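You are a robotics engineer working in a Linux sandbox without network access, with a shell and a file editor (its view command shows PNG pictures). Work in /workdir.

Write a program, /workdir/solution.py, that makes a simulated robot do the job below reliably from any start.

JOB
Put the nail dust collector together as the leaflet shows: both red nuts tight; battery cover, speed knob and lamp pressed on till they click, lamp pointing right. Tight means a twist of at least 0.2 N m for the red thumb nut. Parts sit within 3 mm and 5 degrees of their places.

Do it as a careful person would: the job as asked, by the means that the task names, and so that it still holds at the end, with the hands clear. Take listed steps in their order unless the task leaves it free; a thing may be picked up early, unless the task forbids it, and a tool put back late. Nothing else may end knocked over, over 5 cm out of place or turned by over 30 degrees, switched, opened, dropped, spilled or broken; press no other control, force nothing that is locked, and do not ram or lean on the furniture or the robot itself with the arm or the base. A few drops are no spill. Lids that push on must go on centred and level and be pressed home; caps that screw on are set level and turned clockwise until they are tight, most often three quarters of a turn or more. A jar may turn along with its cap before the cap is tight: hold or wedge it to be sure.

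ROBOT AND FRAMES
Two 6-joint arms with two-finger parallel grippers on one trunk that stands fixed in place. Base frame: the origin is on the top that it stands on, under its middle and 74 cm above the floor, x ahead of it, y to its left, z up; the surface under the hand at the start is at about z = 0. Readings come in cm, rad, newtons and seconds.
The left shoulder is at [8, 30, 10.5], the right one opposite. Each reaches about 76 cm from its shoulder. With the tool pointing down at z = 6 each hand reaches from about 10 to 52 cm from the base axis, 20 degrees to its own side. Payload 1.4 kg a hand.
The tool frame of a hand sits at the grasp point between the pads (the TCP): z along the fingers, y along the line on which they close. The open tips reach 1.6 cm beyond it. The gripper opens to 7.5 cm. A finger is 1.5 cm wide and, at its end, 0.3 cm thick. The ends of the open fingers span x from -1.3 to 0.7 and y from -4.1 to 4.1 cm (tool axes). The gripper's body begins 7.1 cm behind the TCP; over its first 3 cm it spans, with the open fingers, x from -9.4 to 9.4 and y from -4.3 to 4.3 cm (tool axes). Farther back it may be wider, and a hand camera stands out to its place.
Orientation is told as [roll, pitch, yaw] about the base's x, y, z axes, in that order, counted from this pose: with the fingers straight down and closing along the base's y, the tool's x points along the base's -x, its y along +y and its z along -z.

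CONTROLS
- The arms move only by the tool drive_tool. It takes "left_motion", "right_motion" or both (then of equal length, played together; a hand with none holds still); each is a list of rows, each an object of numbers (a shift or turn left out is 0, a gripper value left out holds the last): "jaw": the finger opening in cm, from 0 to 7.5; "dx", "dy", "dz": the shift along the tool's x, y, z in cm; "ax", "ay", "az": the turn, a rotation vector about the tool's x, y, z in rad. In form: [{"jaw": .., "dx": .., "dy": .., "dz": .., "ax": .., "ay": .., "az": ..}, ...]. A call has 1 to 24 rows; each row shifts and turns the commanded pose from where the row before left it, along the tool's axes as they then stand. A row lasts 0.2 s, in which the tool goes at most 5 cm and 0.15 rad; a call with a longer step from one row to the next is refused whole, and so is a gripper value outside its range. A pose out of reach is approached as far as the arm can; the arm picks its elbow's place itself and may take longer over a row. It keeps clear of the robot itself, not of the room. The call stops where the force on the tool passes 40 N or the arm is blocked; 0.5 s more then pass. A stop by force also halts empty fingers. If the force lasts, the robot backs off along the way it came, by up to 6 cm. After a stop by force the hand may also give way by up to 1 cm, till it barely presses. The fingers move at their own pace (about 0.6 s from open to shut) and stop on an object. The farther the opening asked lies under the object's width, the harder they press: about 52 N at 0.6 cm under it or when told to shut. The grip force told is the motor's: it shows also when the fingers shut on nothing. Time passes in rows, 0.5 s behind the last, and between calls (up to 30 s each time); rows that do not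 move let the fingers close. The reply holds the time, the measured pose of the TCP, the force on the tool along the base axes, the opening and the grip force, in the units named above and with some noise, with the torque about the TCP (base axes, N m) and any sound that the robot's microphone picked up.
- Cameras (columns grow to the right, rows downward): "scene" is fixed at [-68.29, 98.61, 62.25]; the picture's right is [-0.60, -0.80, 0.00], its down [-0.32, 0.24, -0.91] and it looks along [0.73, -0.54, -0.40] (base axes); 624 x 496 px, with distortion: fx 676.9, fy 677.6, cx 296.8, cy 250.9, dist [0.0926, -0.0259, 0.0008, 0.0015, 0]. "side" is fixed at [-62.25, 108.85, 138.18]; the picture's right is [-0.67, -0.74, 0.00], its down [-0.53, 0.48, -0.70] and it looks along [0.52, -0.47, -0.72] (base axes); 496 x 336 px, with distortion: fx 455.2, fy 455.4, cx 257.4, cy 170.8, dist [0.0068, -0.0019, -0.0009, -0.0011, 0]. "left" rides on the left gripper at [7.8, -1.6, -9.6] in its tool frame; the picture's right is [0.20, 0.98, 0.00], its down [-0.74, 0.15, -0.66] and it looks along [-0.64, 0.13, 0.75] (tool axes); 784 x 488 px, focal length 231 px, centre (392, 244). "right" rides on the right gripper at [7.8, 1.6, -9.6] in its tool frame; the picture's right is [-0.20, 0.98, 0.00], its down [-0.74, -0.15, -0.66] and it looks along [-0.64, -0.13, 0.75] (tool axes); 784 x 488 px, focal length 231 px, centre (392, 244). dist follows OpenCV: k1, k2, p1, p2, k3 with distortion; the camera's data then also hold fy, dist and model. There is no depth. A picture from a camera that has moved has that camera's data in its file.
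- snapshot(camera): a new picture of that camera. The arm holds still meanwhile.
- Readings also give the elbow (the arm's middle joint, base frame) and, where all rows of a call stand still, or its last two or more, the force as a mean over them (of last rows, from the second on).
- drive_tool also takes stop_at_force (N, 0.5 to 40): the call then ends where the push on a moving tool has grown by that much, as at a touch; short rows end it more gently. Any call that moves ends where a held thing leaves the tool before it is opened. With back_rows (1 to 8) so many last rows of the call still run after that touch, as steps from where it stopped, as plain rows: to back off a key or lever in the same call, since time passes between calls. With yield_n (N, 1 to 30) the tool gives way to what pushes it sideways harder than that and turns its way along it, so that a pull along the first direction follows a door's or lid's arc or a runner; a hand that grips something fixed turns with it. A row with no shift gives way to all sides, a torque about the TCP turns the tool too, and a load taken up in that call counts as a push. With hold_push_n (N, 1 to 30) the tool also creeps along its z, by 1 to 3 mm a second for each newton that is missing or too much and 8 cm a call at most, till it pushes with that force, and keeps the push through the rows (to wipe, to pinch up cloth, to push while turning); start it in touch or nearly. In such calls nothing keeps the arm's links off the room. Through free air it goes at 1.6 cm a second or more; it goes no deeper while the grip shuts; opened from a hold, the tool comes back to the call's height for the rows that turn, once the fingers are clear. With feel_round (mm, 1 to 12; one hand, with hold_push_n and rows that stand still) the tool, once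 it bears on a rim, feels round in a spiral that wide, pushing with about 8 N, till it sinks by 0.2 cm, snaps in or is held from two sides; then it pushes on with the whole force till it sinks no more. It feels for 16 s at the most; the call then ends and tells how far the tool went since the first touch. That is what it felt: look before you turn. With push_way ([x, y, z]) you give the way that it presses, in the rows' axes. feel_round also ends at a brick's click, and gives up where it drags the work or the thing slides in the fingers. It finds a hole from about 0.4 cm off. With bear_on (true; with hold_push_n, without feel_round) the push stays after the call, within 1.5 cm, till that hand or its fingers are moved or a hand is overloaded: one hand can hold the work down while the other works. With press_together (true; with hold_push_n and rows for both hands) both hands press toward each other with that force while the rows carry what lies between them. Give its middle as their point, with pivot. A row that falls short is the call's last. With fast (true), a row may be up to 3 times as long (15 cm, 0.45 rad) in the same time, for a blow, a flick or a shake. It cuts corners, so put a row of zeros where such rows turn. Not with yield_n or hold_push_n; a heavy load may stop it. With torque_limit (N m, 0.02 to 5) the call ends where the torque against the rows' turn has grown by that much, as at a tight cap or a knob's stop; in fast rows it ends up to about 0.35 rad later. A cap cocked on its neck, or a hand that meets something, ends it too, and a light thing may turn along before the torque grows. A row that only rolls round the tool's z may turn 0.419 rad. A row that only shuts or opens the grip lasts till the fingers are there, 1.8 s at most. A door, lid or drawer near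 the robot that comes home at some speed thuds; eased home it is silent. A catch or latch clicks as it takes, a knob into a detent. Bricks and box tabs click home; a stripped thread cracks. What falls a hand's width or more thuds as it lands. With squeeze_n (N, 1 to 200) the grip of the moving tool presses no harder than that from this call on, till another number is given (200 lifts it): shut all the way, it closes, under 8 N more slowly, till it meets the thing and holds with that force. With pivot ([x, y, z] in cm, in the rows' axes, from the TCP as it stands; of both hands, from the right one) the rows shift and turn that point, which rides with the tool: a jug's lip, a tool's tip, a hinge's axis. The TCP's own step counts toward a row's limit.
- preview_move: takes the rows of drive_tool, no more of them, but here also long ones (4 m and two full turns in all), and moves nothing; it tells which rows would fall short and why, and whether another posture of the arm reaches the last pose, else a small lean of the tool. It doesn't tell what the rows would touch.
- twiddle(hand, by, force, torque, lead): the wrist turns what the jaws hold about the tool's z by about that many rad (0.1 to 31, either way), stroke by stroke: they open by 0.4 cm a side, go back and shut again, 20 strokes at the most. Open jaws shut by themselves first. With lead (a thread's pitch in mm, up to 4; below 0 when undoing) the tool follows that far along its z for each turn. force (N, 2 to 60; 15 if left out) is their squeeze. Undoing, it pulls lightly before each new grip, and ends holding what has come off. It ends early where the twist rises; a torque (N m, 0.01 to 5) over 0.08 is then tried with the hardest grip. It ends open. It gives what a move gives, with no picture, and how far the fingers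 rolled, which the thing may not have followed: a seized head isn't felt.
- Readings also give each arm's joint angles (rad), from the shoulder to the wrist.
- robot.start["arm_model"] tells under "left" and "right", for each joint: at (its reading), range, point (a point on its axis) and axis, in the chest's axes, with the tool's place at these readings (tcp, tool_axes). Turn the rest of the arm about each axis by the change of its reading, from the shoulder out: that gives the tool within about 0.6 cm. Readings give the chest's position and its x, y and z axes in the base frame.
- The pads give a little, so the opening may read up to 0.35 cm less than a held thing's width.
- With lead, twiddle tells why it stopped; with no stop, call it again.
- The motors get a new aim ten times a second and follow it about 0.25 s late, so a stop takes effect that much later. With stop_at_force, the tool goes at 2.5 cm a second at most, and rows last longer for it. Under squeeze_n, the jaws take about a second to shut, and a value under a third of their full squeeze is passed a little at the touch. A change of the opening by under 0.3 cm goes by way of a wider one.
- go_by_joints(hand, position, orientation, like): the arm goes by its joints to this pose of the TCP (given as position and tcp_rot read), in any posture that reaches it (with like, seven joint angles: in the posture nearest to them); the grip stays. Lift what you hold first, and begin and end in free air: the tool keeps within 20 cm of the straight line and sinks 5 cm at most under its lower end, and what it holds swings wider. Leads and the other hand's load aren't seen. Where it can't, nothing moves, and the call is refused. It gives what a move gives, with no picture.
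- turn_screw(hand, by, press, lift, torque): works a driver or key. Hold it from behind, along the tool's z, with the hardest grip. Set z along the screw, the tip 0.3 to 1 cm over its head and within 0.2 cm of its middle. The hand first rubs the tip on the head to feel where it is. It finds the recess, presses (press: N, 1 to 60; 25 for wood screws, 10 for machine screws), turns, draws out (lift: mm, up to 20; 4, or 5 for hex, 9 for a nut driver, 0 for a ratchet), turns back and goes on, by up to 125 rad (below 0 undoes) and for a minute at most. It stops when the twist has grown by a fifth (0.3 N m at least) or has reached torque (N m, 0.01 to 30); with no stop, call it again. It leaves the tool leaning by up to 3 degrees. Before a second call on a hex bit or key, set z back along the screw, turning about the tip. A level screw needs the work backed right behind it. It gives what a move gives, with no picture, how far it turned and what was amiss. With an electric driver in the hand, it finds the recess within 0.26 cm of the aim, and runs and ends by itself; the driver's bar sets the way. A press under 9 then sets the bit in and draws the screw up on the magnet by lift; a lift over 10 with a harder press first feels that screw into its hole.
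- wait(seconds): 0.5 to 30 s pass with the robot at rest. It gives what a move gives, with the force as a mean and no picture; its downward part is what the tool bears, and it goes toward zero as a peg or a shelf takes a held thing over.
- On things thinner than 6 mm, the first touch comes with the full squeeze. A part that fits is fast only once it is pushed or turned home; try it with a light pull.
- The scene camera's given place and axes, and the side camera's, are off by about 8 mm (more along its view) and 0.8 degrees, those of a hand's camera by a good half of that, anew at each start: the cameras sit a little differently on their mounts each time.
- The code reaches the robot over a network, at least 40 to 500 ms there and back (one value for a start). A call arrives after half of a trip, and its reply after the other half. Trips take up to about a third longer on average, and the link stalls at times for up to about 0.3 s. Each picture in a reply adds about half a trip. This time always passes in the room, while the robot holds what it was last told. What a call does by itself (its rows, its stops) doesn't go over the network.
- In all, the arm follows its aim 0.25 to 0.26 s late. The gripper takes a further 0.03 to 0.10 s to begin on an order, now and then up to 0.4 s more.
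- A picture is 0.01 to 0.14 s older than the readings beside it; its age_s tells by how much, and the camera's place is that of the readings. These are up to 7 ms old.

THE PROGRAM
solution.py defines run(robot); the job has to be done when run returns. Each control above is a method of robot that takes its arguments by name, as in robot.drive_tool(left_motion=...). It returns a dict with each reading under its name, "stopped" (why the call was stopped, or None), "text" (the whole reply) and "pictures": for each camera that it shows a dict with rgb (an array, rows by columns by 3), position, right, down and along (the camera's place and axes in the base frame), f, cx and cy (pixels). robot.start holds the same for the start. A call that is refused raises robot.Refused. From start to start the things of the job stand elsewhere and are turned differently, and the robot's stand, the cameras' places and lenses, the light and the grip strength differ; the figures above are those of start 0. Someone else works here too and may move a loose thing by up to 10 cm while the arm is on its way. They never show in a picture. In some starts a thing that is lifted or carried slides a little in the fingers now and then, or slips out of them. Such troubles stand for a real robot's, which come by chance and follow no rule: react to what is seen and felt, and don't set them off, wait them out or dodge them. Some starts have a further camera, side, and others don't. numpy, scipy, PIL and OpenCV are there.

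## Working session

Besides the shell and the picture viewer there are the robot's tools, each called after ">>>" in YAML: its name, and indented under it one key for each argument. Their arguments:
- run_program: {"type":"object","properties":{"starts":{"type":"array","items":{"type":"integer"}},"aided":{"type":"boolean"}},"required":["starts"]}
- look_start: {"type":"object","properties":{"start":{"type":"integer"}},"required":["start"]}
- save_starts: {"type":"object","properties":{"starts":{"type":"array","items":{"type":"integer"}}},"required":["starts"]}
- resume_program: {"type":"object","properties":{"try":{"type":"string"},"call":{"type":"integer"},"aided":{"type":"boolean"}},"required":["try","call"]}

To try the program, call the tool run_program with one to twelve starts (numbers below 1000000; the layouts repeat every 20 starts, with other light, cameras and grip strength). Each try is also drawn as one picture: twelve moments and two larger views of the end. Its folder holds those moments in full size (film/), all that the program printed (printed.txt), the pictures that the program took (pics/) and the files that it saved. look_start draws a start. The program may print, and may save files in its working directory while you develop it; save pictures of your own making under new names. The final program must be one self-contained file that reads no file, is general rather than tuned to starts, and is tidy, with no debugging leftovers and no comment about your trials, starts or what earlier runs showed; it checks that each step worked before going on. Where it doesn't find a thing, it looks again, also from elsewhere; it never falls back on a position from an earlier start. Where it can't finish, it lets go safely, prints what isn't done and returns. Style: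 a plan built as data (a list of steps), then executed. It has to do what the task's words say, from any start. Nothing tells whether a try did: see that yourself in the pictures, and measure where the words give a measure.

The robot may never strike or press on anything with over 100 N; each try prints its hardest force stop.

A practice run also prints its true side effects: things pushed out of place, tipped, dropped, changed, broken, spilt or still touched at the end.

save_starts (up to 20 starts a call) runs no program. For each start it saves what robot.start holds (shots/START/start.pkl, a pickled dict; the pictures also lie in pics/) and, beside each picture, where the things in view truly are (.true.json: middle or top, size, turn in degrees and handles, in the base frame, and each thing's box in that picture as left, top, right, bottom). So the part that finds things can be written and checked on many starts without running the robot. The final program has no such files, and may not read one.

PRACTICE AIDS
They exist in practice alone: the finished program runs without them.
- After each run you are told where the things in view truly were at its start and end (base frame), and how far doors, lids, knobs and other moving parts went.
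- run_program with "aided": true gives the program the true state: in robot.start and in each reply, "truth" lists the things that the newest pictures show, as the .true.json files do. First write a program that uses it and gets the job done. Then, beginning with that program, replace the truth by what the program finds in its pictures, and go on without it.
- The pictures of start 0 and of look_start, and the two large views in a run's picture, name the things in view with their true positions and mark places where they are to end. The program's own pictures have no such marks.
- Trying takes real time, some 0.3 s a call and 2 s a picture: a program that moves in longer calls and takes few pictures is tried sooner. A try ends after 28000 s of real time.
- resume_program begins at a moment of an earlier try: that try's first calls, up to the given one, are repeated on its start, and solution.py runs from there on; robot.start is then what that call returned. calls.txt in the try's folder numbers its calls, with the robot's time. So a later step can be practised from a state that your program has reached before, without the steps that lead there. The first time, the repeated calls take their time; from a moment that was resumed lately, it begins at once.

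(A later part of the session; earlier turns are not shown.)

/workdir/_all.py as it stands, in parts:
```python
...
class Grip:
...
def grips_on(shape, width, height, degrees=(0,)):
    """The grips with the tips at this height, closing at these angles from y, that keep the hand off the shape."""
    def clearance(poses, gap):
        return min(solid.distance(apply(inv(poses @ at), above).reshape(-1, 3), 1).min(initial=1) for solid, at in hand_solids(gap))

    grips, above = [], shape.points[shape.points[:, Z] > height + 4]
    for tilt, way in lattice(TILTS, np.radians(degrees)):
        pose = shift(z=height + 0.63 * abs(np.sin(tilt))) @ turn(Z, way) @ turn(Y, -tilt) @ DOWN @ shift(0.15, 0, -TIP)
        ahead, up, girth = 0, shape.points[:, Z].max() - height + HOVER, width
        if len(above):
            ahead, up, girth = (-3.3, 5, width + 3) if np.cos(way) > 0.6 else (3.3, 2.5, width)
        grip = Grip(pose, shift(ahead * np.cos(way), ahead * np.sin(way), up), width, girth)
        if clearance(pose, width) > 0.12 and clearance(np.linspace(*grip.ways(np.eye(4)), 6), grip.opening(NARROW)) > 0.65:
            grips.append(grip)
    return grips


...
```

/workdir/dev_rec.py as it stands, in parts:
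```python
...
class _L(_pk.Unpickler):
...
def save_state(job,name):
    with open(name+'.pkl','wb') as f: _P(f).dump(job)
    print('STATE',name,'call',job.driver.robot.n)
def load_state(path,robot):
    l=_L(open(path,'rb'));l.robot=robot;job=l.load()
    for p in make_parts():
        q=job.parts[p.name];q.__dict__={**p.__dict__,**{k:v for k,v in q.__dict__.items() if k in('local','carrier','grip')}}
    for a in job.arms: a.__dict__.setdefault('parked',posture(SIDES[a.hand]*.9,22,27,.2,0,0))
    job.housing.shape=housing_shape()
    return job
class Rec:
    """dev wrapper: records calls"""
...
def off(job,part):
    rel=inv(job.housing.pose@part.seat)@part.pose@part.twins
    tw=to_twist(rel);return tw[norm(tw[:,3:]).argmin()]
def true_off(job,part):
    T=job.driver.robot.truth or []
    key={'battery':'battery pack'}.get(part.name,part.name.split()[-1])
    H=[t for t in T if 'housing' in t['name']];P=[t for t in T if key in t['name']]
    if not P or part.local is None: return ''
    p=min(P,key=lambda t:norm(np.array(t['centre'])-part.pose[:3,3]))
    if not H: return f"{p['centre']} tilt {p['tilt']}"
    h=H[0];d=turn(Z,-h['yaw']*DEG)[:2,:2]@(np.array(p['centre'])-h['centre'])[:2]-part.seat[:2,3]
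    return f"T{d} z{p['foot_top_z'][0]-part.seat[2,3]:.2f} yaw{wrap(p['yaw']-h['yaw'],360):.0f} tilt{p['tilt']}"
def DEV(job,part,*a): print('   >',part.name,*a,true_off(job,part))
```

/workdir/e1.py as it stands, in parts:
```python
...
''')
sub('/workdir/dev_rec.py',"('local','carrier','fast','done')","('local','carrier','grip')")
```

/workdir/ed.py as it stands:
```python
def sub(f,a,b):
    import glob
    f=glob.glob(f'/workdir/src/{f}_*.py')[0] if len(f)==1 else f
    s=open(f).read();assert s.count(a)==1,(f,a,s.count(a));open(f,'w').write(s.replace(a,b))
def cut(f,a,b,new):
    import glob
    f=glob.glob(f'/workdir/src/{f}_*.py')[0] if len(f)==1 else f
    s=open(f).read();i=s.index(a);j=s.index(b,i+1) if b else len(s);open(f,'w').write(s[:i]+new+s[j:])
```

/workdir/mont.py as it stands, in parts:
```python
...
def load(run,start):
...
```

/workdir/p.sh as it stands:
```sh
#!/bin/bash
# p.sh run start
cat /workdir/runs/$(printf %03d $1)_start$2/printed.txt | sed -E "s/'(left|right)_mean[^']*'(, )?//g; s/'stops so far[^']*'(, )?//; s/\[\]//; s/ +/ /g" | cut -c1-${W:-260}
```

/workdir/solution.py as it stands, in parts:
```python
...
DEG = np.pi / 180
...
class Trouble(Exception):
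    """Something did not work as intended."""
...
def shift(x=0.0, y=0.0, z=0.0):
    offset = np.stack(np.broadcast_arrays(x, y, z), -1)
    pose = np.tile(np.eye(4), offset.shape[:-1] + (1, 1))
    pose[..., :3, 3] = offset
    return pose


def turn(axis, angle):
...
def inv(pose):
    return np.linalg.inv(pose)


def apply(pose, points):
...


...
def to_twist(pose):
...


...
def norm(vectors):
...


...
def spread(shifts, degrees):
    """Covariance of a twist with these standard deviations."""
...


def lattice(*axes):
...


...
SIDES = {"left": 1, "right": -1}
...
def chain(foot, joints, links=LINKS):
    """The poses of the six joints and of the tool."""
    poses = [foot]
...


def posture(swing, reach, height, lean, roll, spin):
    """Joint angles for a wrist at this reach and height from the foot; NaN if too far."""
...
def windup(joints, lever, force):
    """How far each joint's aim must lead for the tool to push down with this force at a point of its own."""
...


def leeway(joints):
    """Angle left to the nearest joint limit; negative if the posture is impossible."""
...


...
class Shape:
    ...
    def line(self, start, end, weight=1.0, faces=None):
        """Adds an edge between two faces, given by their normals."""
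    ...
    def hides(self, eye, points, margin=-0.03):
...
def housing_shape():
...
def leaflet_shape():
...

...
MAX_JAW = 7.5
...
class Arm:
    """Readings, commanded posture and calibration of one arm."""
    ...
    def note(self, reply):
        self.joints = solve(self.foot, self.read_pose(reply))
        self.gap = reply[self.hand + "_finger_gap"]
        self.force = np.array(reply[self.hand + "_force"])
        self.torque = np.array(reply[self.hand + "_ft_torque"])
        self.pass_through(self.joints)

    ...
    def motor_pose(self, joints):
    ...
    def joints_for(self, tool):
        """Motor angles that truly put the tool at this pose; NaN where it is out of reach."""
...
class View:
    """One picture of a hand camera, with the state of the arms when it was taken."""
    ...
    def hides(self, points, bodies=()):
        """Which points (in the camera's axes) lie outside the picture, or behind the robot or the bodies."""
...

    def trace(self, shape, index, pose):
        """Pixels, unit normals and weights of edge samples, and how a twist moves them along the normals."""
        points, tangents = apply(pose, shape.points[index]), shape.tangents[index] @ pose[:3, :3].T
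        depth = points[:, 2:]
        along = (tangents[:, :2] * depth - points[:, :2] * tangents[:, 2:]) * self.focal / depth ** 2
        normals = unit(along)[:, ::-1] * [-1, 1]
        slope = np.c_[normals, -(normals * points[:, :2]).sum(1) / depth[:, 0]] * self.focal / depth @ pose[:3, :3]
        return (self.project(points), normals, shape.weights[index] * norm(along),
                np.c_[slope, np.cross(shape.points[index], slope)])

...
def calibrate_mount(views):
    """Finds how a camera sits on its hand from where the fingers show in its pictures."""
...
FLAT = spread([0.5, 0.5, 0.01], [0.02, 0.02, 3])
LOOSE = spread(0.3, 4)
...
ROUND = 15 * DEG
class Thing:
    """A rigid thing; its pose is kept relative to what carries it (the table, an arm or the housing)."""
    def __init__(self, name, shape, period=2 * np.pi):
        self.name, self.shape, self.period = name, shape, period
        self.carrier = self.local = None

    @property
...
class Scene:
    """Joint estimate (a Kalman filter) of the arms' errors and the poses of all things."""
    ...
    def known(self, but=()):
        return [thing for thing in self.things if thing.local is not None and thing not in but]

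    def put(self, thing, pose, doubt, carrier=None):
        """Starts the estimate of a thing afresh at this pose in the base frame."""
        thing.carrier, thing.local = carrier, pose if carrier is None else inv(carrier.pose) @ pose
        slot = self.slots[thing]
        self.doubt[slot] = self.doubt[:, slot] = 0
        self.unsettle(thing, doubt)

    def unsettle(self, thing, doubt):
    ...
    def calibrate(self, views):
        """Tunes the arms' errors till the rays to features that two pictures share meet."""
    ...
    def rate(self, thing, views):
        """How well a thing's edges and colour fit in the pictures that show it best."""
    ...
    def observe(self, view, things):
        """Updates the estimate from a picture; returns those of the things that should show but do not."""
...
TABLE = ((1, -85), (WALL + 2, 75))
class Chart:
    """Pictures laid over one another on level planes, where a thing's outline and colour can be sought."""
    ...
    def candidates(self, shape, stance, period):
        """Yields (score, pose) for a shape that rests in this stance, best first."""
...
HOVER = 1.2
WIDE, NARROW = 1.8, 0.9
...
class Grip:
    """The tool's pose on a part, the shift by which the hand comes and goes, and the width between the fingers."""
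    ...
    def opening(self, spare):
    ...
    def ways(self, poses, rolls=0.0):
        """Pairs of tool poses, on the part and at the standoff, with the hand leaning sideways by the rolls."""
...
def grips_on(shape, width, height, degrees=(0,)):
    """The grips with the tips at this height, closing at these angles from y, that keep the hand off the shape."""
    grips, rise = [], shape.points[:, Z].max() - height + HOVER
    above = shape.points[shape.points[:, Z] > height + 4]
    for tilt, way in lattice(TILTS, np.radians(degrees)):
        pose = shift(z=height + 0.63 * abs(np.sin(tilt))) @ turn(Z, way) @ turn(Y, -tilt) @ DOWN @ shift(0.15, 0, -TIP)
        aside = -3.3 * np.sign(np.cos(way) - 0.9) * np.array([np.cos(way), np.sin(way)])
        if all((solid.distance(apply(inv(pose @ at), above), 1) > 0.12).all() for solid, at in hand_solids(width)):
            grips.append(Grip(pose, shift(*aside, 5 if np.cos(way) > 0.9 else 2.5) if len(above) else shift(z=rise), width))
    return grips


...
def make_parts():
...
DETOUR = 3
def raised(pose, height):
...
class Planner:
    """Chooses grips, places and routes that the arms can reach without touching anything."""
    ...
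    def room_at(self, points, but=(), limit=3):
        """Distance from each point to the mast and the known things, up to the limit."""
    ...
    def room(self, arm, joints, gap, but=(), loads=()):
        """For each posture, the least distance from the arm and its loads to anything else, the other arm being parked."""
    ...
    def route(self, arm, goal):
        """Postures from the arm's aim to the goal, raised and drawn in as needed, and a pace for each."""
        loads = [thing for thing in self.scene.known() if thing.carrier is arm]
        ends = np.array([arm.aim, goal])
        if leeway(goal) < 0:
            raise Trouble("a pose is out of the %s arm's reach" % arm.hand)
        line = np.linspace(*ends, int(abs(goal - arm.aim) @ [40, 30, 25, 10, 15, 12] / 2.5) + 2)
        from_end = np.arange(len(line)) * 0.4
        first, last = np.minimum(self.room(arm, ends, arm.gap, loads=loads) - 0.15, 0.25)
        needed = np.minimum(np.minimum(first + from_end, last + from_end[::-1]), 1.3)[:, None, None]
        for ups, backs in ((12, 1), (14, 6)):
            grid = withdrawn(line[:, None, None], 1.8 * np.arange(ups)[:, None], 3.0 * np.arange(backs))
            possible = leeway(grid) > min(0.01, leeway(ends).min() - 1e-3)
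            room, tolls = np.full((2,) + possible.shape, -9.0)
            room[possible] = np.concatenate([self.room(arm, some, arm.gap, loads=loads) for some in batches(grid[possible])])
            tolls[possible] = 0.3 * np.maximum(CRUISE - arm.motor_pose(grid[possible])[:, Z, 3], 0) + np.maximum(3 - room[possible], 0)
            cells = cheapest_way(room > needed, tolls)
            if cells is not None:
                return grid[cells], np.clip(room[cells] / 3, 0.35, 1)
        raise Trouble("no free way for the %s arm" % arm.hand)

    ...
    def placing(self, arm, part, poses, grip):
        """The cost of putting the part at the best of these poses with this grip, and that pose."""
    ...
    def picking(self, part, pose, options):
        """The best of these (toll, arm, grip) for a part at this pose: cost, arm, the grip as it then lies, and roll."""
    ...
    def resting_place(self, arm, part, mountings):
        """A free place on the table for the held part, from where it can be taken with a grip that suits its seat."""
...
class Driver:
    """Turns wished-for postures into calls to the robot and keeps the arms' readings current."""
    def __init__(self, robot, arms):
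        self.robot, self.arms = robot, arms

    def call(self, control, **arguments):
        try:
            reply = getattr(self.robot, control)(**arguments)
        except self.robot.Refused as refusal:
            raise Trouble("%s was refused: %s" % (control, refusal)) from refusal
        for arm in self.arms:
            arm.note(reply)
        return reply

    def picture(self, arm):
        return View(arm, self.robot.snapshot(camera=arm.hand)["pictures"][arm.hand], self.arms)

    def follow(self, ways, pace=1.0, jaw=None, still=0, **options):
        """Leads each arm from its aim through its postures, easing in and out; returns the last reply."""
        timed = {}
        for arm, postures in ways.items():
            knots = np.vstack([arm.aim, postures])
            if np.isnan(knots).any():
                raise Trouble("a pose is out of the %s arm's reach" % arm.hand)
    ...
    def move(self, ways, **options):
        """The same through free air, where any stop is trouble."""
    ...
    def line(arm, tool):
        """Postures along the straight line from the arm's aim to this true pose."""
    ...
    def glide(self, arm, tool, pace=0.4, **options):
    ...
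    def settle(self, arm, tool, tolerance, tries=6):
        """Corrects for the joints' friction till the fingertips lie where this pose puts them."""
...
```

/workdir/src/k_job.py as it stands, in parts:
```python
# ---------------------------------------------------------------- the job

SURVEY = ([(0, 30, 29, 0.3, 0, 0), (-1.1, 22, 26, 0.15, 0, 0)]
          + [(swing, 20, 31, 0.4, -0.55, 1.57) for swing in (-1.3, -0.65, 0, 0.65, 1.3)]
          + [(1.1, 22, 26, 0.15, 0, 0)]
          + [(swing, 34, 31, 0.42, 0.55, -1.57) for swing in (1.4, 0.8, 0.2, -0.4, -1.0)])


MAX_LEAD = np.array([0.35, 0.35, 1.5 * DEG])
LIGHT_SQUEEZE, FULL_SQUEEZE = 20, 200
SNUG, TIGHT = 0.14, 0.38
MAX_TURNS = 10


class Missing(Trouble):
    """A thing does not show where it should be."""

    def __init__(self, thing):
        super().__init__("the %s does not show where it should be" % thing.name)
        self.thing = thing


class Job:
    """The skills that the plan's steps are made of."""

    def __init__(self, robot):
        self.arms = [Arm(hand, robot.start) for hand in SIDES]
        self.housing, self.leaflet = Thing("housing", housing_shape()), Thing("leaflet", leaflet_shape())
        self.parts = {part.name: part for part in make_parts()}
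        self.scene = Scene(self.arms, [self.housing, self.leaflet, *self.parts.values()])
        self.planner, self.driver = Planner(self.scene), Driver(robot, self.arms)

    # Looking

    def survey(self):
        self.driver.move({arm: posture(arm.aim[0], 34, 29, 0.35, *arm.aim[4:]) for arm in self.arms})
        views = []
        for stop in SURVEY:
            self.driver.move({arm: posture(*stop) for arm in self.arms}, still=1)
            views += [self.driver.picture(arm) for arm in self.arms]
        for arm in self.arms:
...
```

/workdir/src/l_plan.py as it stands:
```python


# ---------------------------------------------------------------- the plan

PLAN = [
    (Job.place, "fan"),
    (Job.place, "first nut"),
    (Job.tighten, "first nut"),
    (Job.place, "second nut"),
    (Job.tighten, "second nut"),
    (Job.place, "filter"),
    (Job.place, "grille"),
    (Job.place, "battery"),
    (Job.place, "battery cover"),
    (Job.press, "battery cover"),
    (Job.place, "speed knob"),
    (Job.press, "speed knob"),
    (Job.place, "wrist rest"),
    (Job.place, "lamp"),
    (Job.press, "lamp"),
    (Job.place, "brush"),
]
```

```bash
cd /workdir && cat > e3.py <<'E'
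from ed import *
cut('h','        ahead, up, girth = 0,','    return grips','''        ahead, up = 0, shape.points[:, Z].max() - height + HOVER
        if len(above):
            ahead, up = (-3.3, 5) if np.cos(way) > 0.6 else (3.3, 2.5)
        for girth in width + np.arange(4):
            grip = Grip(pose, shift(ahead * np.cos(way), ahead * np.sin(way), up), width, girth)
            if clearance(pose, width) > 0.12 and clearance(np.linspace(*grip.ways(np.eye(4)), 6), grip.opening(NARROW)) > 0.75:
                grips.append(grip)
                break
''')
sub('j','        self.robot, self.arms = robot, arms\n','        self.robot, self.arms = robot, arms\n        self.clicks = []\n')
sub('j','''            arm.note(reply)
''','''            arm.note(reply)
            if arm.hand + "_motion" in arguments:
                self.clicks += [(sound, arm.pose[:3, 3]) for sound in re.findall("snap|pop", str(reply.get("heard")))]
''')
sub('j','''        return View(arm, self.robot.snapshot(camera=arm.hand)["pictures"][arm.hand], self.arms)
''','''        return View(arm, self.robot.snapshot(camera=arm.hand)["pictures"][arm.hand], self.arms)

    def outlook(self, arm, joints):
        """A stand-in view that tells what would show from this posture."""
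        moved = copy(arm)
        moved.joints = joints
        return View(moved, self.robot.start["pictures"][arm.hand], [moved])
''')
sub('f','''        return [thing for thing in self.things if thing.local is not None and thing not in but]
''','''        return [thing for thing in self.things if thing.found and thing not in but]
''')
sub('f','''        self.carrier = self.local = None
''','''        self.carrier, self.local, self.found = None, None, False
''')
sub('f','''        slot = self.slots[thing]
''','''        thing.found, slot = True, self.slots[thing]
''')
open('/workdir/src/k_job.py','w').write('''

# ---------------------------------------------------------------- the job

SURVEY = ([(0, 30, 29, 0.3, 0, 0), (-1.1, 22, 26, 0.15, 0, 0)]
          + [(swing, 20, 31, 0.4, -0.55, 1.57) for swing in (-1.3, -0.65, 0, 0.65, 1.3)]
          + [(1.1, 22, 26, 0.15, 0, 0)]
          + [(swing, 34, 31, 0.42, 0.55, -1.57) for swing in (1.4, 0.8, 0.2, -0.4, -1.0)])
LOOKOUTS = np.array([posture(swing, reach, 27, 0.1 + reach / 150, -0.35 * spin, spin)
                     for swing, reach, spin in lattice(np.linspace(-1.75, 1.75, 11), (14, 25, 36), (-1.5, 0, 1.5))])
MAX_LEAD = np.array([0.35, 0.35, 1.5 * DEG])
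LIGHT_SQUEEZE, FULL_SQUEEZE = 20, 200
PUSHES = (7, 11, 16, 22)
SNUG, TIGHT = 0.14, 0.38
MAX_TURNS = 10


class Missing(Trouble):
    """A thing is not where it should be."""

    def __init__(self, thing):
        super().__init__("the %s is not where it should be" % thing.name)
        self.thing = thing


class Job:
    """The skills that the plan's steps are made of."""

    def __init__(self, robot):
        self.arms = [Arm(hand, robot.start) for hand in SIDES]
        self.housing, self.leaflet = Thing("housing", housing_shape()), Thing("leaflet", leaflet_shape())
        self.parts = {part.name: part for part in make_parts()}
        self.scene = Scene(self.arms, [self.housing, self.leaflet, *self.parts.values()])
        self.planner, self.driver = Planner(self.scene), Driver(robot, self.arms)
        self.pressed = set()

    # Looking

    def survey(self):
        self.driver.move({arm: posture(arm.aim[0], 34, 29, 0.35, *arm.aim[4:]) for arm in self.arms})
        views = []
        for stop in SURVEY:
            self.driver.move({arm: posture(*stop) for arm in self.arms}, still=1)
            views += [self.driver.picture(arm) for arm in self.arms]
        for arm in self.arms:
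            calibrate_mount([view for view in views if view.arm is arm])
        self.scene.calibrate(views)
        for things in ([self.housing], [self.leaflet], self.parts.values()):
            self.find(things, views)
        self.driver.move({arm: arm.parked for arm in self.arms})

    def find(self, things, views, area=TABLE):
        """Places each thing where it fits the pictures best: on the table, where it was last, or on its seat."""
        aside = [other for other in self.scene.things if other in things or other.carrier in things]
        chart = Chart(views, [(other.shape, other.pose) for other in self.scene.known(aside)], area)
        for thing in things:
            thing.found, rated = False, []
            flat = FLAT + (thing is self.leaflet) * spread([2, 0, 0], 0)
            free = (pose for _, pose in chart.candidates(thing.shape, np.eye(4), thing.period)
                    if self.planner.room_at(apply(pose, thing.shape.spots)).min() > 0)
            guesses = [(pose, flat, None) for pose in itertools.islice(free, 3)]
            if thing.carrier is self.housing:
                guesses.append((thing.pose, LOOSE, self.housing))
            for guess in guesses:
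                self.scene.put(thing, *guess)
                rated.append(self.scene.rate(thing, views))
            if guesses:
                self.scene.put(thing, *guesses[np.argmax(rated)])
            thing.found = max(rated, default=0) > 0.3
            DEV(self, thing, "FOUND", np.array(rated), thing.found and thing.pose[:3, 3])
        for view in views:
            self.scene.observe(view, self.scene.known())

    def look(self, arm, *wanted):
        """Takes a picture in which the wanted things have to show unless something hides them."""
        view = self.driver.picture(arm)
        others = [other for other in self.arms if other is not arm]
        missing = self.scene.observe(view, [thing for thing in self.scene.known([self.leaflet]) if thing.carrier not in others])
        arm.nudge, arm.nudged_at = view.nudge, view.joints
        for thing in wanted:
            if thing in missing:
                raise Missing(thing)
        return view

    def look_over(self, points, count, but=()):
        """Pictures from the lookouts of the empty hands that together show these points best."""
        bodies = [(thing.shape, thing.pose) for thing in self.scene.known(but)]
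        stops = [(arm, joints) for arm in self.arms if not self.scene.carried(arm)
                 for joints in LOOKOUTS[self.planner.room(arm, LOOKOUTS, MAX_JAW) > 2]]
        shown = np.array([self.driver.outlook(*stop).shows(points, bodies) for stop in stops])
        chosen = []
        for _ in range(count):
            chosen.append(shown.sum(1).argmax())
            shown *= np.where(shown[chosen[-1]] > 0, 0.4, 1)
            shown[chosen[-1]] = 0
        views = []
        for arm, joints in (stops[k] for k in sorted(set(chosen))):
            self.travel(arm, joints)
            views.append(self.look(arm))
        return views

    def search(self, thing):
        """Looks for a thing from new places: round where it was last, and then all over the table."""
        areas = [(TABLE, 14)]
        if thing.found:
            areas.insert(0, (thing.pose[:2, 3] + np.array([[-1], [1]]) * (13 + thing.shape.radius), 4))
        for area, count in areas:
            self.find([thing], self.look_over(lattice(*np.linspace(*area, 3 * count).T, [1]), count, [thing]), area)
            if thing.found:
                return
        raise Trouble("the %s is nowhere to be seen" % thing.name)

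    def sits(self, part):
        twist = min(to_twist(inv(self.housing.pose @ part.seat) @ part.pose @ part.twins), key=lambda twist: norm(twist[3:]))
        yaw = twist[5] if part.period > ROUND else 0
        return norm(twist[:2]) < 0.4 and twist[Z] < part.home + 0.1 and norm(twist[3:5]) < 4 * DEG + 0.2 / part.shape.radius and abs(yaw) < 4 * DEG

    def clicked(self, part):
        """Whether the last sound from the part's catch was that of its taking."""
        sounds = [sound for sound, at in self.driver.clicks
                  if part is min(self.pressed, key=lambda other: norm((self.housing.pose @ other.seat)[:3, 3] - at))]
        return sounds[-1:] == ["snap"]

    # Moving

    def travel(self, arm, joints, short=0):
        """Moves an arm to a posture, or to so many cm short of it, with the other arm out of the way."""
        for other in self.arms:
            if other is not arm and joints is not arm.parked:
                self.park(other)
        postures, paces = self.planner.route(arm, joints)
        far = norm(arm.motor_pose(postures)[:, :3, 3] - arm.motor_pose(joints)[:3, 3]) >= short
        if far[1:].any():
            end = np.flatnonzero(far)[-1] + 1
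            self.driver.move({arm: postures[:end]}, pace=paces[:end])

    def park(self, arm):
        if norm(arm.joints - arm.parked) > 0.05:
            self.travel(arm, arm.parked)

    def jaws(self, arm, opening, **options):
        self.driver.call("drive_tool", **{arm.hand + "_motion": [{"jaw": float(opening)}]}, **options)

    # Handling

    @staticmethod
    def holds(arm, part):
        return -0.5 < arm.gap - part.grip.width < 0.35

    def check_grip(self, arm, part):
        if not self.holds(arm, part):
            raise Missing(part)

    def reach(self, arm, part, grip, roll=0.0):
        """Brings the open fingers round a part."""
        part.grip = grip
        self.travel(arm, arm.joints_for(grip.ways(part.pose, roll)[1]), short=8)
        self.jaws(arm, grip.opening(WIDE))
        self.look(arm)
        self.travel(arm, arm.joints_for(grip.ways(part.pose, roll)[1]))
        self.scene.unsettle(part, FLAT / 50)
        self.look(arm, part)
        self.driver.glide(arm, raised(grip.ways(part.pose, roll)[0], 0.1))
        self.look(arm)
        self.driver.settle(arm, grip.ways(part.pose, roll)[0], 0.12, 4)

    def pick(self, arm, part, grip, roll):
        self.reach(arm, part, grip, roll)
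        self.jaws(arm, 0, squeeze_n=FULL_SQUEEZE)
        aligned = grip.ways(part.pose, roll)[0] @ inv(grip.pose)
        self.scene.put(part, aligned, spread([0.15, 0.15, 0.06], 1.2) + LOOSE * abs(roll) / 0.2, arm)
        self.driver.glide(arm, raised(arm.pose, 2))
        self.check_grip(arm, part)
        self.look(arm, part)

    def let_go(self, arm, part):
        self.driver.follow({arm: arm.joints})
        self.jaws(arm, max(part.grip.opening(NARROW), min(arm.gap + NARROW, MAX_JAW)))
        self.driver.glide(arm, part.pose @ part.grip.standoff @ inv(part.pose) @ arm.pose)

    def set_down(self, arm, part, pose):
        self.travel(arm, arm.joints_for(raised(pose, HOVER) @ inv(part.local)))
        self.look(arm)
        self.driver.follow({arm: self.driver.line(arm, raised(pose, -0.35) @ inv(part.local))}, pace=0.1)
        self.scene.put(part, pose, FLAT / 2)
        self.let_go(arm, part)
        self.look(arm, part)

    def fetch(self, part):
        """Gets the part into a hand that can mount it, if need be by way of the table; returns its place in the housing."""
        for thing in (self.housing, part):
            if not thing.found:
                self.search(thing)
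        mountings = self.planner.mountings(part, self.housing.pose @ part.seat)
        detour = mountings[0][0] + DETOUR
        for _ in range(3):
            if part.carrier not in self.arms:
                _, arm, grip, roll = self.planner.picking(part, part.pose, [(min(cost, detour), *how) for cost, *how in mountings])
                if arm is None:
                    raise Trouble("the %s or its seat is out of reach" % part.name)
                DEV(self, part, "PICK", arm.hand, round(grip.tilt / DEG), round(roll / DEG), grip.width)
                self.pick(arm, part, grip, roll)
            arm, part.grip = part.carrier, replace(part.grip, pose=inv(part.local))
            cost, pose = self.planner.placing(arm, part, self.housing.pose @ part.seat @ part.twins, part.grip)
            if cost < detour + 1.5:
                return inv(self.housing.pose) @ pose
            DEV(self, part, "RELAY", cost, detour)
            self.set_down(arm, part, self.planner.resting_place(arm, part, mountings))
        raise Trouble("no grip on the %s suits its seat" % part.name)

    def insert(self, arm, part, place):
        """Lowers the part into its place; where it lands on a rim, it is lifted and tried at the likeliest spot left."""
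        spots = lattice(*[np.linspace(-0.4, 0.4, 21)] * 2)
        chances = (1 + (norm(spots) / 0.18) ** 2) ** -2
        lead, lag, lift, pecks = np.zeros(3), 0.1, [], 0

        def at(level):
            x, y, yaw = np.r_[spots[chances.argmax()], 0] + lead
            return arm.joints_for(self.housing.pose @ shift(x, y, level - lag) @ place @ turn(Z, yaw) @ inv(part.local))

        def offset():
            pose = inv(self.housing.pose) @ part.pose
            return np.r_[(pose - place)[:3, 3], to_twist(inv(place) @ pose)[5]]

        self.scene.unsettle(self.housing, FLAT / 100)
        for short in (8, 0):
            self.travel(arm, at(part.travel + HOVER), short)
            self.scene.unsettle(part, LOOSE / 100)
            self.look(arm, self.housing, part)
        for _ in range(36):
            before = offset()[Z]
            engaged = before < part.travel - 0.4
            level = before - (0.5 if engaged else 0.38)
            self.driver.follow({arm: lift + [at(level)]}, pace=0.1)
            self.check_grip(arm, part)
            blocked, lift = before - 0.12 < offset()[Z] < part.travel + 0.4, []
            if blocked and pecks % 4 == 0:
                self.scene.unsettle(part, LOOSE / 100)
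                self.look(arm)
            x, y, height, yaw = offset()
            DEV(self, part, "ins", offset() / [1, 1, 1, DEG], spots[chances.argmax()], lead / [1, 1, DEG], round(lag, 2), blocked)
            if blocked and height < part.home:
                return
            if height > part.travel + 0.4:
                lag = np.clip(lag + 0.7 * (height - level), -0.5, 0.8)
            if blocked or not engaged:
                lead = np.clip(lead + 0.55 * (np.r_[spots[chances.argmax()], 0] - [x, y, yaw]), -MAX_LEAD, MAX_LEAD)
            if blocked:
                chances *= 1 - 0.8 * np.exp(-(norm(spots - [x, y]) / 0.07) ** 2)
                lift, pecks = [at(height + 0.65)], pecks + 1
        raise Trouble("the %s does not go in" % part.name)

    def mount(self, part):
        place = self.fetch(part)
        self.insert(part.carrier, part, place)
        return part.carrier

    def regrip(self, part):
        _, arm, grip, _ = self.planner.picking(part, part.pose, [(0, arm, grip) for arm in self.arms for grip in part.grips])
        if arm is None:
            raise Trouble("the %s is out of reach" % part.name)
        self.reach(arm, part, grip)
        self.jaws(arm, 0, squeeze_n=FULL_SQUEEZE)
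        self.check_grip(arm, part)
        return arm

    def release(self, arm, part):
        """Lets go of a mounted part and checks that it sits."""
        self.scene.put(part, part.pose, spread(0.12, 1), self.housing)
        self.let_go(arm, part)
        self.look(arm, self.housing, part)
        part.seated = self.sits(part)
        DEV(self, part, "PLACED", off(self, part) / _U, part.seated)
        if not part.seated:
            raise Missing(part)

    def recover(self, trouble):
        """Frees the hands of what they do not hold properly, and finds out where a missing thing is."""
        lost = [trouble.thing] if isinstance(trouble, Missing) else []
        for arm in self.arms:
            for part in self.scene.carried(arm):
                if not self.holds(arm, part):
                    self.scene.put(part, part.pose, LOOSE, self.housing)
                    lost = [part]
            if not self.scene.carried(arm) and arm.squeeze > 3:
                self.jaws(arm, min(arm.gap + NARROW, MAX_JAW))
        for thing in lost:
            if thing.carrier in self.arms:
                self.scene.unsettle(thing, 6 * LOOSE)
                self.look(thing.carrier)
            else:
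                self.search(thing)
                if thing is not self.housing:
                    thing.seated = self.sits(thing)

    def withdraw(self):
        """Puts down what the hands still hold and parks them."""
        for arm in self.arms:
            for part in self.scene.carried(arm):
                self.set_down(arm, part, self.planner.resting_place(arm, part, [(0, arm, part.grip)]))
            self.park(arm)

    # The kinds of step

    def place(self, part):
        if not part.seated:
            self.release(self.mount(part), part)

    def press_on(self, part):
        self.pressed.add(part)
        if part.seated and self.clicked(part):
            return
        arm = self.regrip(part) if part.seated else self.mount(part)
        for force in PUSHES:
            if not self.clicked(part):
                lever = (inv(arm.pose) @ part.pose)[:3, 3]
                self.driver.follow({arm: arm.joints + windup(arm.joints, lever, force)}, pace=0.2)
                DEV(self, part, "push", force)
        self.release(arm, part)
        if not self.clicked(part):
            raise Trouble("the %s has not clicked" % part.name)

    def tighten(self, part):
        """Runs a nut down in strokes with a light grip, then tightens it bit by bit with the full grip."""
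        def tools(angles, level):
            return self.housing.pose @ part.seat @ shift(z=level) @ turn(Z, angles) @ grip.pose

        self.place(part)
        arm, angles = max(((arm, self.planner.stroke(arm, part, self.housing.pose @ part.seat)) for arm in self.arms),
                          key=lambda option: len(option[1]))
        if len(angles) < 4:
            raise Trouble("there is no room to turn the %s" % part.name)
        DEV(self, part, "stroke", arm.hand, angles[[0, -1]] / DEG)
        grip = part.grip = part.grips[0]
        now, snug = angles.mean(), False
        self.travel(arm, arm.joints_for(grip.standoff @ tools(now, 0.8)))
        self.jaws(arm, grip.opening(WIDE))
        self.look(arm, self.housing, part)
        self.driver.glide(arm, tools(now, 0.3))
        for stroke in range(int(MAX_TURNS * 2 * np.pi / np.ptp(angles))):
            self.jaws(arm, grip.opening(NARROW))
            self.driver.move({arm: arm.joints_for(tools(np.linspace(now, angles[0], 12), 0.25))})
            if stroke % 3 == 0:
                self.scene.unsettle(part, spread([0.02, 0.02, 0.15], 1))
                self.look(arm)
            self.driver.settle(arm, tools(angles[0], 0.25), 0.17)
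            self.jaws(arm, 0, squeeze_n=FULL_SQUEEZE if snug else LIGHT_SQUEEZE)
            self.check_grip(arm, part)
            for piece in np.array_split(arm.joints_for(tools(angles[1:], 0.1)), len(angles) - 1 if snug else 1):
                self.driver.follow({arm: piece})
                if snug and arm.torque[Z] > TIGHT:
                    self.scene.put(part, self.housing.pose @ part.seat, spread(0.05, 1), self.housing)
                    return self.release(arm, part)
            snug, now = arm.torque[Z] > SNUG, angles[-1]
            DEV(self, part, "stroke", stroke, arm.torque, snug)
        raise Trouble("the %s does not get tight" % part.name)
''')
open('/workdir/src/l_plan.py','w').write('''

# ---------------------------------------------------------------- the plan

ATTEMPTS = 6
PLAN = [
    (Job.survey,),
    (Job.place, "fan"),
    (Job.place, "first nut"),
    (Job.tighten, "first nut"),
    (Job.place, "second nut"),
    (Job.tighten, "second nut"),
    (Job.place, "filter"),
    (Job.place, "grille"),
    (Job.place, "battery"),
    (Job.press_on, "battery cover"),
    (Job.press_on, "speed knob"),
    (Job.place, "wrist rest"),
    (Job.press_on, "lamp"),
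    (Job.place, "brush"),
    (Job.withdraw,),
]


def describe(step):
    return " ".join([step[0].__name__.replace("_", " "), *step[1:]])


def perform(job, step):
    """Does a step, recovering from trouble and trying again; tells whether it worked."""
    skill, *names = step
    trouble = None
    for _ in range(ATTEMPTS):
        try:
            if trouble:
                job.recover(trouble)
            skill(job, *(job.parts[name] for name in names))
            return True
        except Trouble as error:
            print("%s: %s" % (describe(step), error))
            trouble = error
    return False


def run(robot):
    job = Job(robot)
    for number, step in enumerate(PLAN):
        if not perform(job, step):
            with suppress(Trouble):
                job.recover(None)
            perform(job, PLAN[-1])
            print("Not done:", "; ".join(map(describe, PLAN[number:])))
            return
    print("The dust collector is put together.")
''')
sub('d','''        self.force = np.array(reply[self.hand + "_force"])
''','''        self.squeeze = reply[self.hand + "_gripper_force"]
''')
sub('f','''    def put(self''','''    def carried(self, carrier):
        return [thing for thing in self.known() if thing.carrier is carrier]

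    def put(self''')
sub('i','loads = [thing for thing in self.scene.known() if thing.carrier is arm]','loads = self.scene.carried(arm)')
sub('e','''    def trace(self''','''    def shows(self, points, bodies):
        """How sharply each point of the base frame shows."""
        points = apply(inv(self.camera), points)
        return ~self.hides(points, bodies) / np.maximum(norm(points), 25) ** 2

    def trace(self''')
# dev
sub('dev_rec.py',"if k in('local','carrier','grip')}}","if k in('local','carrier','grip','seated','found')}}")
sub('dev_rec.py',"    l=_L(open(path,'rb'));l.robot=robot;job=l.load()\n","""    l=_L(open(path,'rb'));l.robot=robot;job=l.load()
    for t in job.scene.things: t.__dict__.setdefault('found',t.local is not None);t.__dict__.setdefault('seated',t.carrier is job.housing)
    job.__dict__.setdefault('pressed',set());job.driver.__dict__.setdefault('clicks',[])
    for a in job.arms: a.note(robot.start)
    if not robot.start.get('pictures') or len(robot.start['pictures'])<2: robot.start=dict(robot.start,pictures=_pk.load(open('/workdir/shots/0/start.pkl','rb'))['pictures'])
""")
sub('dev_rec.py',"    if not P or part.local is None: return ''","    if not P or part.local is None or not hasattr(part,'seat'): return ''")
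open('/workdir/dev_rec.py','a').write('''def dev_steps(job,ks,stop=False):
    res=[]
    for k in ks:
        print('=== STEP',k,describe(PLAN[k]),'cpu',round(_tm.process_time()));save_state(job,f's{k}')
        try: ok=perform(job,PLAN[k])
        except Exception as e: _tb.print_exc(file=_sys.stdout);ok=False
        if not ok:
            res.append(describe(PLAN[k]));print('=== FAILED',k);save_state(job,f'fail{k}')
            if stop: break
            try: job.recover(None);job.withdraw()
            except Exception as e: _tb.print_exc(file=_sys.stdout);break
    save_state(job,'end');print(' '*2500);print('FAILED' if res else 'ALL OK',res)
''')
E
python e3.py && cat > x13.py <<'E'
ATTEMPTS=2
def run(robot):
    R=Rec(robot);job=load_state('/workdir/runs/026_start10/s12.pkl',R);R.n=248
    for p in job.scene.carried(job.housing): job.scene.unsettle(p,spread(.1,1))
    dev_steps(job,[11,12,13,14])
E
cat src/*.py dev_rec.py x13.py > solution.py && python -c "import solution" && python -c "
from dev import *
print(leeway(LOOKOUTS).reshape(11,3,3)[5], chain(shift(z=10.5),LOOKOUTS)[-1][45:54,:3,3])" && python t7.py 4 13 17 11| sed -E 's/fan.*\|res/res/'
```

```text
[[-0.05 -0.05 -0.05]
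 [ 0.15  0.15  0.15]
 [ 0.19  0.19  0.19]] [[ 16.04 -12.13  25.48]
 [ 12.88   0.00  20.33]
 [ 16.04  12.13  25.48]
 [ 27.91 -12.13  25.66]
 [ 25.14   0.00  20.30]
 [ 27.91  12.13  25.66]
 [ 39.77 -12.13  25.90]
 [ 37.40   0.00  20.35]
 [ 39.77  12.13  25.90]]
4 26 res l0 1.5|lam r0w180(9)~l28w-0(7) 5.2 P28|bru l14 1.4
13 23 res r34 2.6|lam r24/-6w135(8)~l28w-0 1.8 P16|bru r8 1.7
17 9 res r39 2.2|lam r34w15 1.9 P0|bru r39~l7 1.3
11 12 res r21 2.1|lam r0w180~l34w30 2.0 P16|bru r14 1.4
```

```bash
cd /workdir && python - <<'E'
from ed import *
sub('k','27, 0.1 + reach / 150,','27, 0.32,')
sub('k','(14, 25, 36)','(16, 26, 36)')
sub('k','room_at(apply(pose, thing.shape.spots)).min()','room_at(apply(pose, thing.shape.spots), self.scene.carried(thing)).min()')
E
cat src/*.py dev_rec.py x13.py > solution.py && python -c "import solution"
```

```text
(no output)
```

>>> resume_program:
  try: "026_start10"
  call: 248
  aided: true

```text
start 10: the program ran to its end; ended at 492 s after 101 calls; force stops 0; side effects: none; picture: runs/027_start10/film.png
truly, at the start (base frame, cm): dust collector housing middle [26.4, -17.9, 4.8], turned -76.0 degrees; fan unit middle [22.1, -44.1, 2.0], turned 178.0 degrees; pleated filter middle [31.1, 12.6, 1.3], turned -168.0 degrees; metal grille middle [57.5, 13.1, 0.9], turned 165.0 degrees; battery pack middle [21.6, -67.6, 1.2], turned 177.0 degrees; dust brush middle [52.3, -65.6, 3.4], turned -10.0 degrees; wrist rest middle [57.0, -55.0, 1.7], turned -17.0 degrees; red thumb nut middle [31.4, -55.0, 0.8], turned 51.0 degrees; red thumb nut middle [47.9, -25.7, 0.8], turned -137.0 degrees; battery cover middle [39.5, -59.5, 0.9], turned -62.0 degrees; speed knob middle [7.4, -47.6, 0.9], turned -156.0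 degrees; clip-on lamp middle [24.4, -58.2, 4.9], turned 88.0 degrees
truly, at the end (base frame, cm): dust collector housing middle [26.4, -17.9, 4.8], turned -76.0 degrees; fan unit middle [22.1, -44.1, 2.0], turned 178.0 degrees; pleated filter middle [24.1, -18.5, 6.5], turned -76.0 degrees; metal grille middle [23.9, -18.5, 8.8], turned 104.0 degrees; battery pack middle [20.7, -5.1, 8.7], turned -77.0 degrees; dust brush middle [34.5, -30.2, 10.9], turned 92.0 degrees; wrist rest middle [33.4, -16.2, 10.2], turned 104.0 degrees; red thumb nut middle [31.4, -55.0, 0.8], turned 51.0 degrees; red thumb nut middle [47.9, -25.7, 0.8], turned -137.0 degrees; battery cover middle [20.7, -5.1, 9.4], turned -77.0 degrees; speed knob middle [24.3, -32.6, 9.5], turned -65.0 degrees; clip-on lamp middle [29.0, -4.8, 13.5], turned -76.0 degrees; folded purple t-shirt middle [26.6, 72.3, 0.9], turned -91.0 degrees
                                                                                                                                                                                                                                                                                                                                                                                                                                                                                                                                                                                                                                                                                                                                                                                                                                                                                                                                                                                                                                                                                                                                                                                                                                                                                                                                                                                                                                                                                                                                     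                                                                                                                                                                                                                                                                                                                                                                                                                                                                                                                                                                                                                                                                                                                                                                                                                                                                                                                                                                                                                                                    
ALL OK []
```

```bash
cd /workdir; W=200 bash p.sh 27 10 | grep -vE "^ #|^ look" ; grep heard runs/027_start10/printed.txt
```

```text
=== STEP 11 place wrist rest cpu 1
STATE s11 call 248
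 > wrist rest PICK right 28 0 4.74 
 > wrist rest ins [ 0.01 -0.26 1.67 -0.25] [ 0.00 0.00] [ 0.00 0.00 0.00] 0.1 False T[-0.20 -0.06] z1.26 yaw-180 tilt1
 > wrist rest ins [-0.04 -0.05 1.31 0.16] [ 0.00 0.00] [-0.01 0.14 0.14] 0.05 False T[-0.15 0.13] z0.96 yaw-180 tilt1
 > wrist rest ins [-0.00 -0.05 1.10 0.11] [ 0.00 0.00] [ 0.02 0.17 0.05] 0.07 False T[-0.15 0.13] z0.76 yaw-180 tilt1
 > wrist rest ins [-0.08 -0.01 1.04 0.07] [ 0.00 0.00] [ 0.02 0.20 -0.01] 0.07 True T[-0.25 0.16] z0.76 yaw-180 tilt1
 > wrist rest ins [ 0.02 0.07 0.98 0.05] [ 0.04 0.00] [ 0.06 0.20 -0.05] 0.07 True T[-0.13 0.23] z0.76 yaw-180 tilt1
 > wrist rest ins [ 0.06 -0.07 0.85 0.13] [ 0.04 -0.04] [ 0.07 0.16 -0.08] 0.07 False T[-0.05 0.11] z0.56 yaw-180 tilt1
 > wrist rest ins [ 0.10 -0.09 0.53 0.10] [ 0.04 -0.04] [ 0.06 0.18 -0.15] 0.07 False T[ 0.04 0.08] z0.26 yaw-180 tilt1
 > wrist rest ins [ 0.09 -0.10 0.22 0.10] [ 0.04 -0.04] [ 0.03 0.21 -0.21] 0.07 False T[ 0.04 0.08] z-0.04 yaw-180 tilt1
 > wrist rest ins [ 0.02 -0.13 0.11 -0.03] [ 0.04 -0.04] [ 0.00 0.25 -0.26] 0.07 True T[ 0.04 0.08] z-0.04 yaw-180 tilt1
 > wrist rest PLACED [ 0.02 -0.31 0.20 0.35 -1.61 0.09] True T[ 0.04 0.08] z-0.04 yaw-180 tilt0
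=== STEP 12 press on lamp cpu 6
STATE s12 call 278
 > lamp PICK right 0 0 2.22 T[ 52.27 -17.24] z-8.54 yaw164 tilt0
 > lamp ins [ 0.07 -0.55 1.61 -0.04] [ 0.00 0.00] [ 0.00 0.00 0.00] 0.1 False T[ 1.86 -0.34] z1.76 yaw0 tilt1
 > lamp ins [-0.00 -0.41 1.41 0.20] [ 0.00 0.00] [-0.04 0.30 0.02] -0.0 False T[ 1.69 -0.20] z1.66 yaw0 tilt1
 > lamp ins [-0.17 -0.13 1.34 0.15] [ 0.00 0.00] [-0.04 0.35 -0.09] 0.12 True T[ 1.64 0.02] z1.46 yaw0 tilt1
 > lamp ins [ 0.03 -0.14 0.85 -0.01] [ 0.00 0.00] [ 0.06 0.35 -0.17] 0.12 False T[ 1.84 -0.03] z0.96 yaw0 tilt1
 > lamp ins [ 0.07 -0.13 0.79 -0.03] [ 0.00 0.00] [ 0.04 0.35 -0.17] 0.12 True T[ 1.84 -0.03] z0.96 yaw0 tilt1
 > lamp ins [ 0.01 -0.12 0.80 0.05] [ 0.00 0.00] [ 0.00 0.35 -0.15] 0.12 True T[ 1.84 -0.03] z0.96 yaw0 tilt1
 > lamp ins [ 0.02 -0.11 0.79 0.13] [ 0.00 0.00] [-0.00 0.35 -0.18] 0.12 True T[ 1.86 0.07] z0.96 yaw0 tilt1
 > lamp ins [ 0.19 -0.08 0.77 -0.05] [ 0.00 0.04] [-0.02 0.35 -0.25] 0.12 True T[ 2.05 0.02] z0.96 yaw0 tilt1
 > lamp ins [ 0.10 -0.05 0.78 -0.13] [ 0.00 0.04] [-0.12 0.35 -0.22] 0.12 True T[ 1.96 0.05] z0.96 yaw0 tilt1
 > lamp ins [ 0.02 -0.08 0.77 -0.28] [ 0.00 0.04] [-0.18 0.35 -0.15] 0.12 True T[ 1.86 0.07] z0.96 yaw-1 tilt1
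 > lamp ins [-0.09 0.01 0.68 -0.07] [ 0.00 0.04] [-0.19 0.35 0.01] 0.12 True T[ 1.67 0.12] z0.86 yaw0 tilt1
 > lamp ins [-0.08 0.02 0.45 -0.06] [ 0.00 0.04] [-0.15 0.35 0.05] 0.12 False T[ 1.67 0.12] z0.56 yaw0 tilt1
 > lamp ins [-0.09 0.02 0.00 0.03] [ 0.00 0.04] [-0.10 0.35 0.08] 0.12 False T[ 1.67 0.12] z0.16 yaw0 tilt1
 > lamp ins [-0.10 0.07 -0.13 -0.01] [ 0.00 0.04] [-0.10 0.35 0.08] 0.12 True T[ 1.67 0.12] z0.06 yaw0 tilt1
 > lamp push 7 T[ 1.57 0.14] z0.06 yaw0 tilt1
 > lamp PLACED [-0.20 0.03 -0.33 -0.44 0.35 0.31] True T[ 1.57 0.14] z0.06 yaw0 tilt0
=== STEP 13 place brush cpu 10
STATE s13 call 316
 > brush PICK right 34 0 3.58 T[ 38.90 8.65] z-6.04 yaw66 tilt0
 > brush ins [ 0.34 -0.06 3.24 -0.43] [ 0.00 0.00] [ 0.00 0.00 0.00] 0.1 False T[ 0.54 -0.13] z3.16 yaw168 tilt1
 > brush ins [ 0.11 -0.02 2.78 -0.33] [ 0.00 0.00] [-0.19 0.03 0.24] 0.08 False T[ 0.34 -0.08] z2.66 yaw168 tilt1
 > brush ins [ 0.01 0.03 2.24 -0.19] [ 0.00 0.00] [-0.25 0.04 0.42] 0.08 False T[ 0.15 -0.03] z2.16 yaw168 tilt1
 > brush ins [-0.01 -0.01 1.88 0.26] [ 0.00 0.00] [-0.25 0.03 0.52] 0.08 False T[ 0.15 -0.03] z1.86 yaw169 tilt1
 > brush ins [-0.07 0.03 1.54 0.09] [ 0.00 0.00] [-0.25 0.03 0.38] 0.08 False T[ 0.15 -0.03] z1.46 yaw169 tilt1
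 > brush ins [-0.07 0.03 1.52 0.16] [ 0.00 0.00] [-0.25 0.03 0.38] 0.08 True T[ 0.15 -0.03] z1.46 yaw168 tilt1
 > brush ins [-0.11 0.06 1.50 0.31] [ 0.04 0.00] [-0.21 0.01 0.29] 0.08 True T[ 0.05 -0.01] z1.46 yaw169 tilt1
 > brush ins [-0.03 -0.00 1.49 0.03] [ 0.04 0.00] [-0.13 -0.02 0.12] 0.08 True T[ 0.15 -0.03] z1.46 yaw168 tilt1
 > brush PLACED [-0.02 -0.02 1.49 0.08 0.35 0.04] True T[ 0.24 -0.06] z1.46 yaw168 tilt0
=== STEP 14 withdraw cpu 15
STATE s14 call 348
STATE end call 349
 
ALL OK 
  #312 t437.7 r [27.56 -0.99 12.63] F [1.2, 0.3, 5.2] [-0.25, 0.13, 0.0] g 2.04 51.0   ['heard: snap']
```

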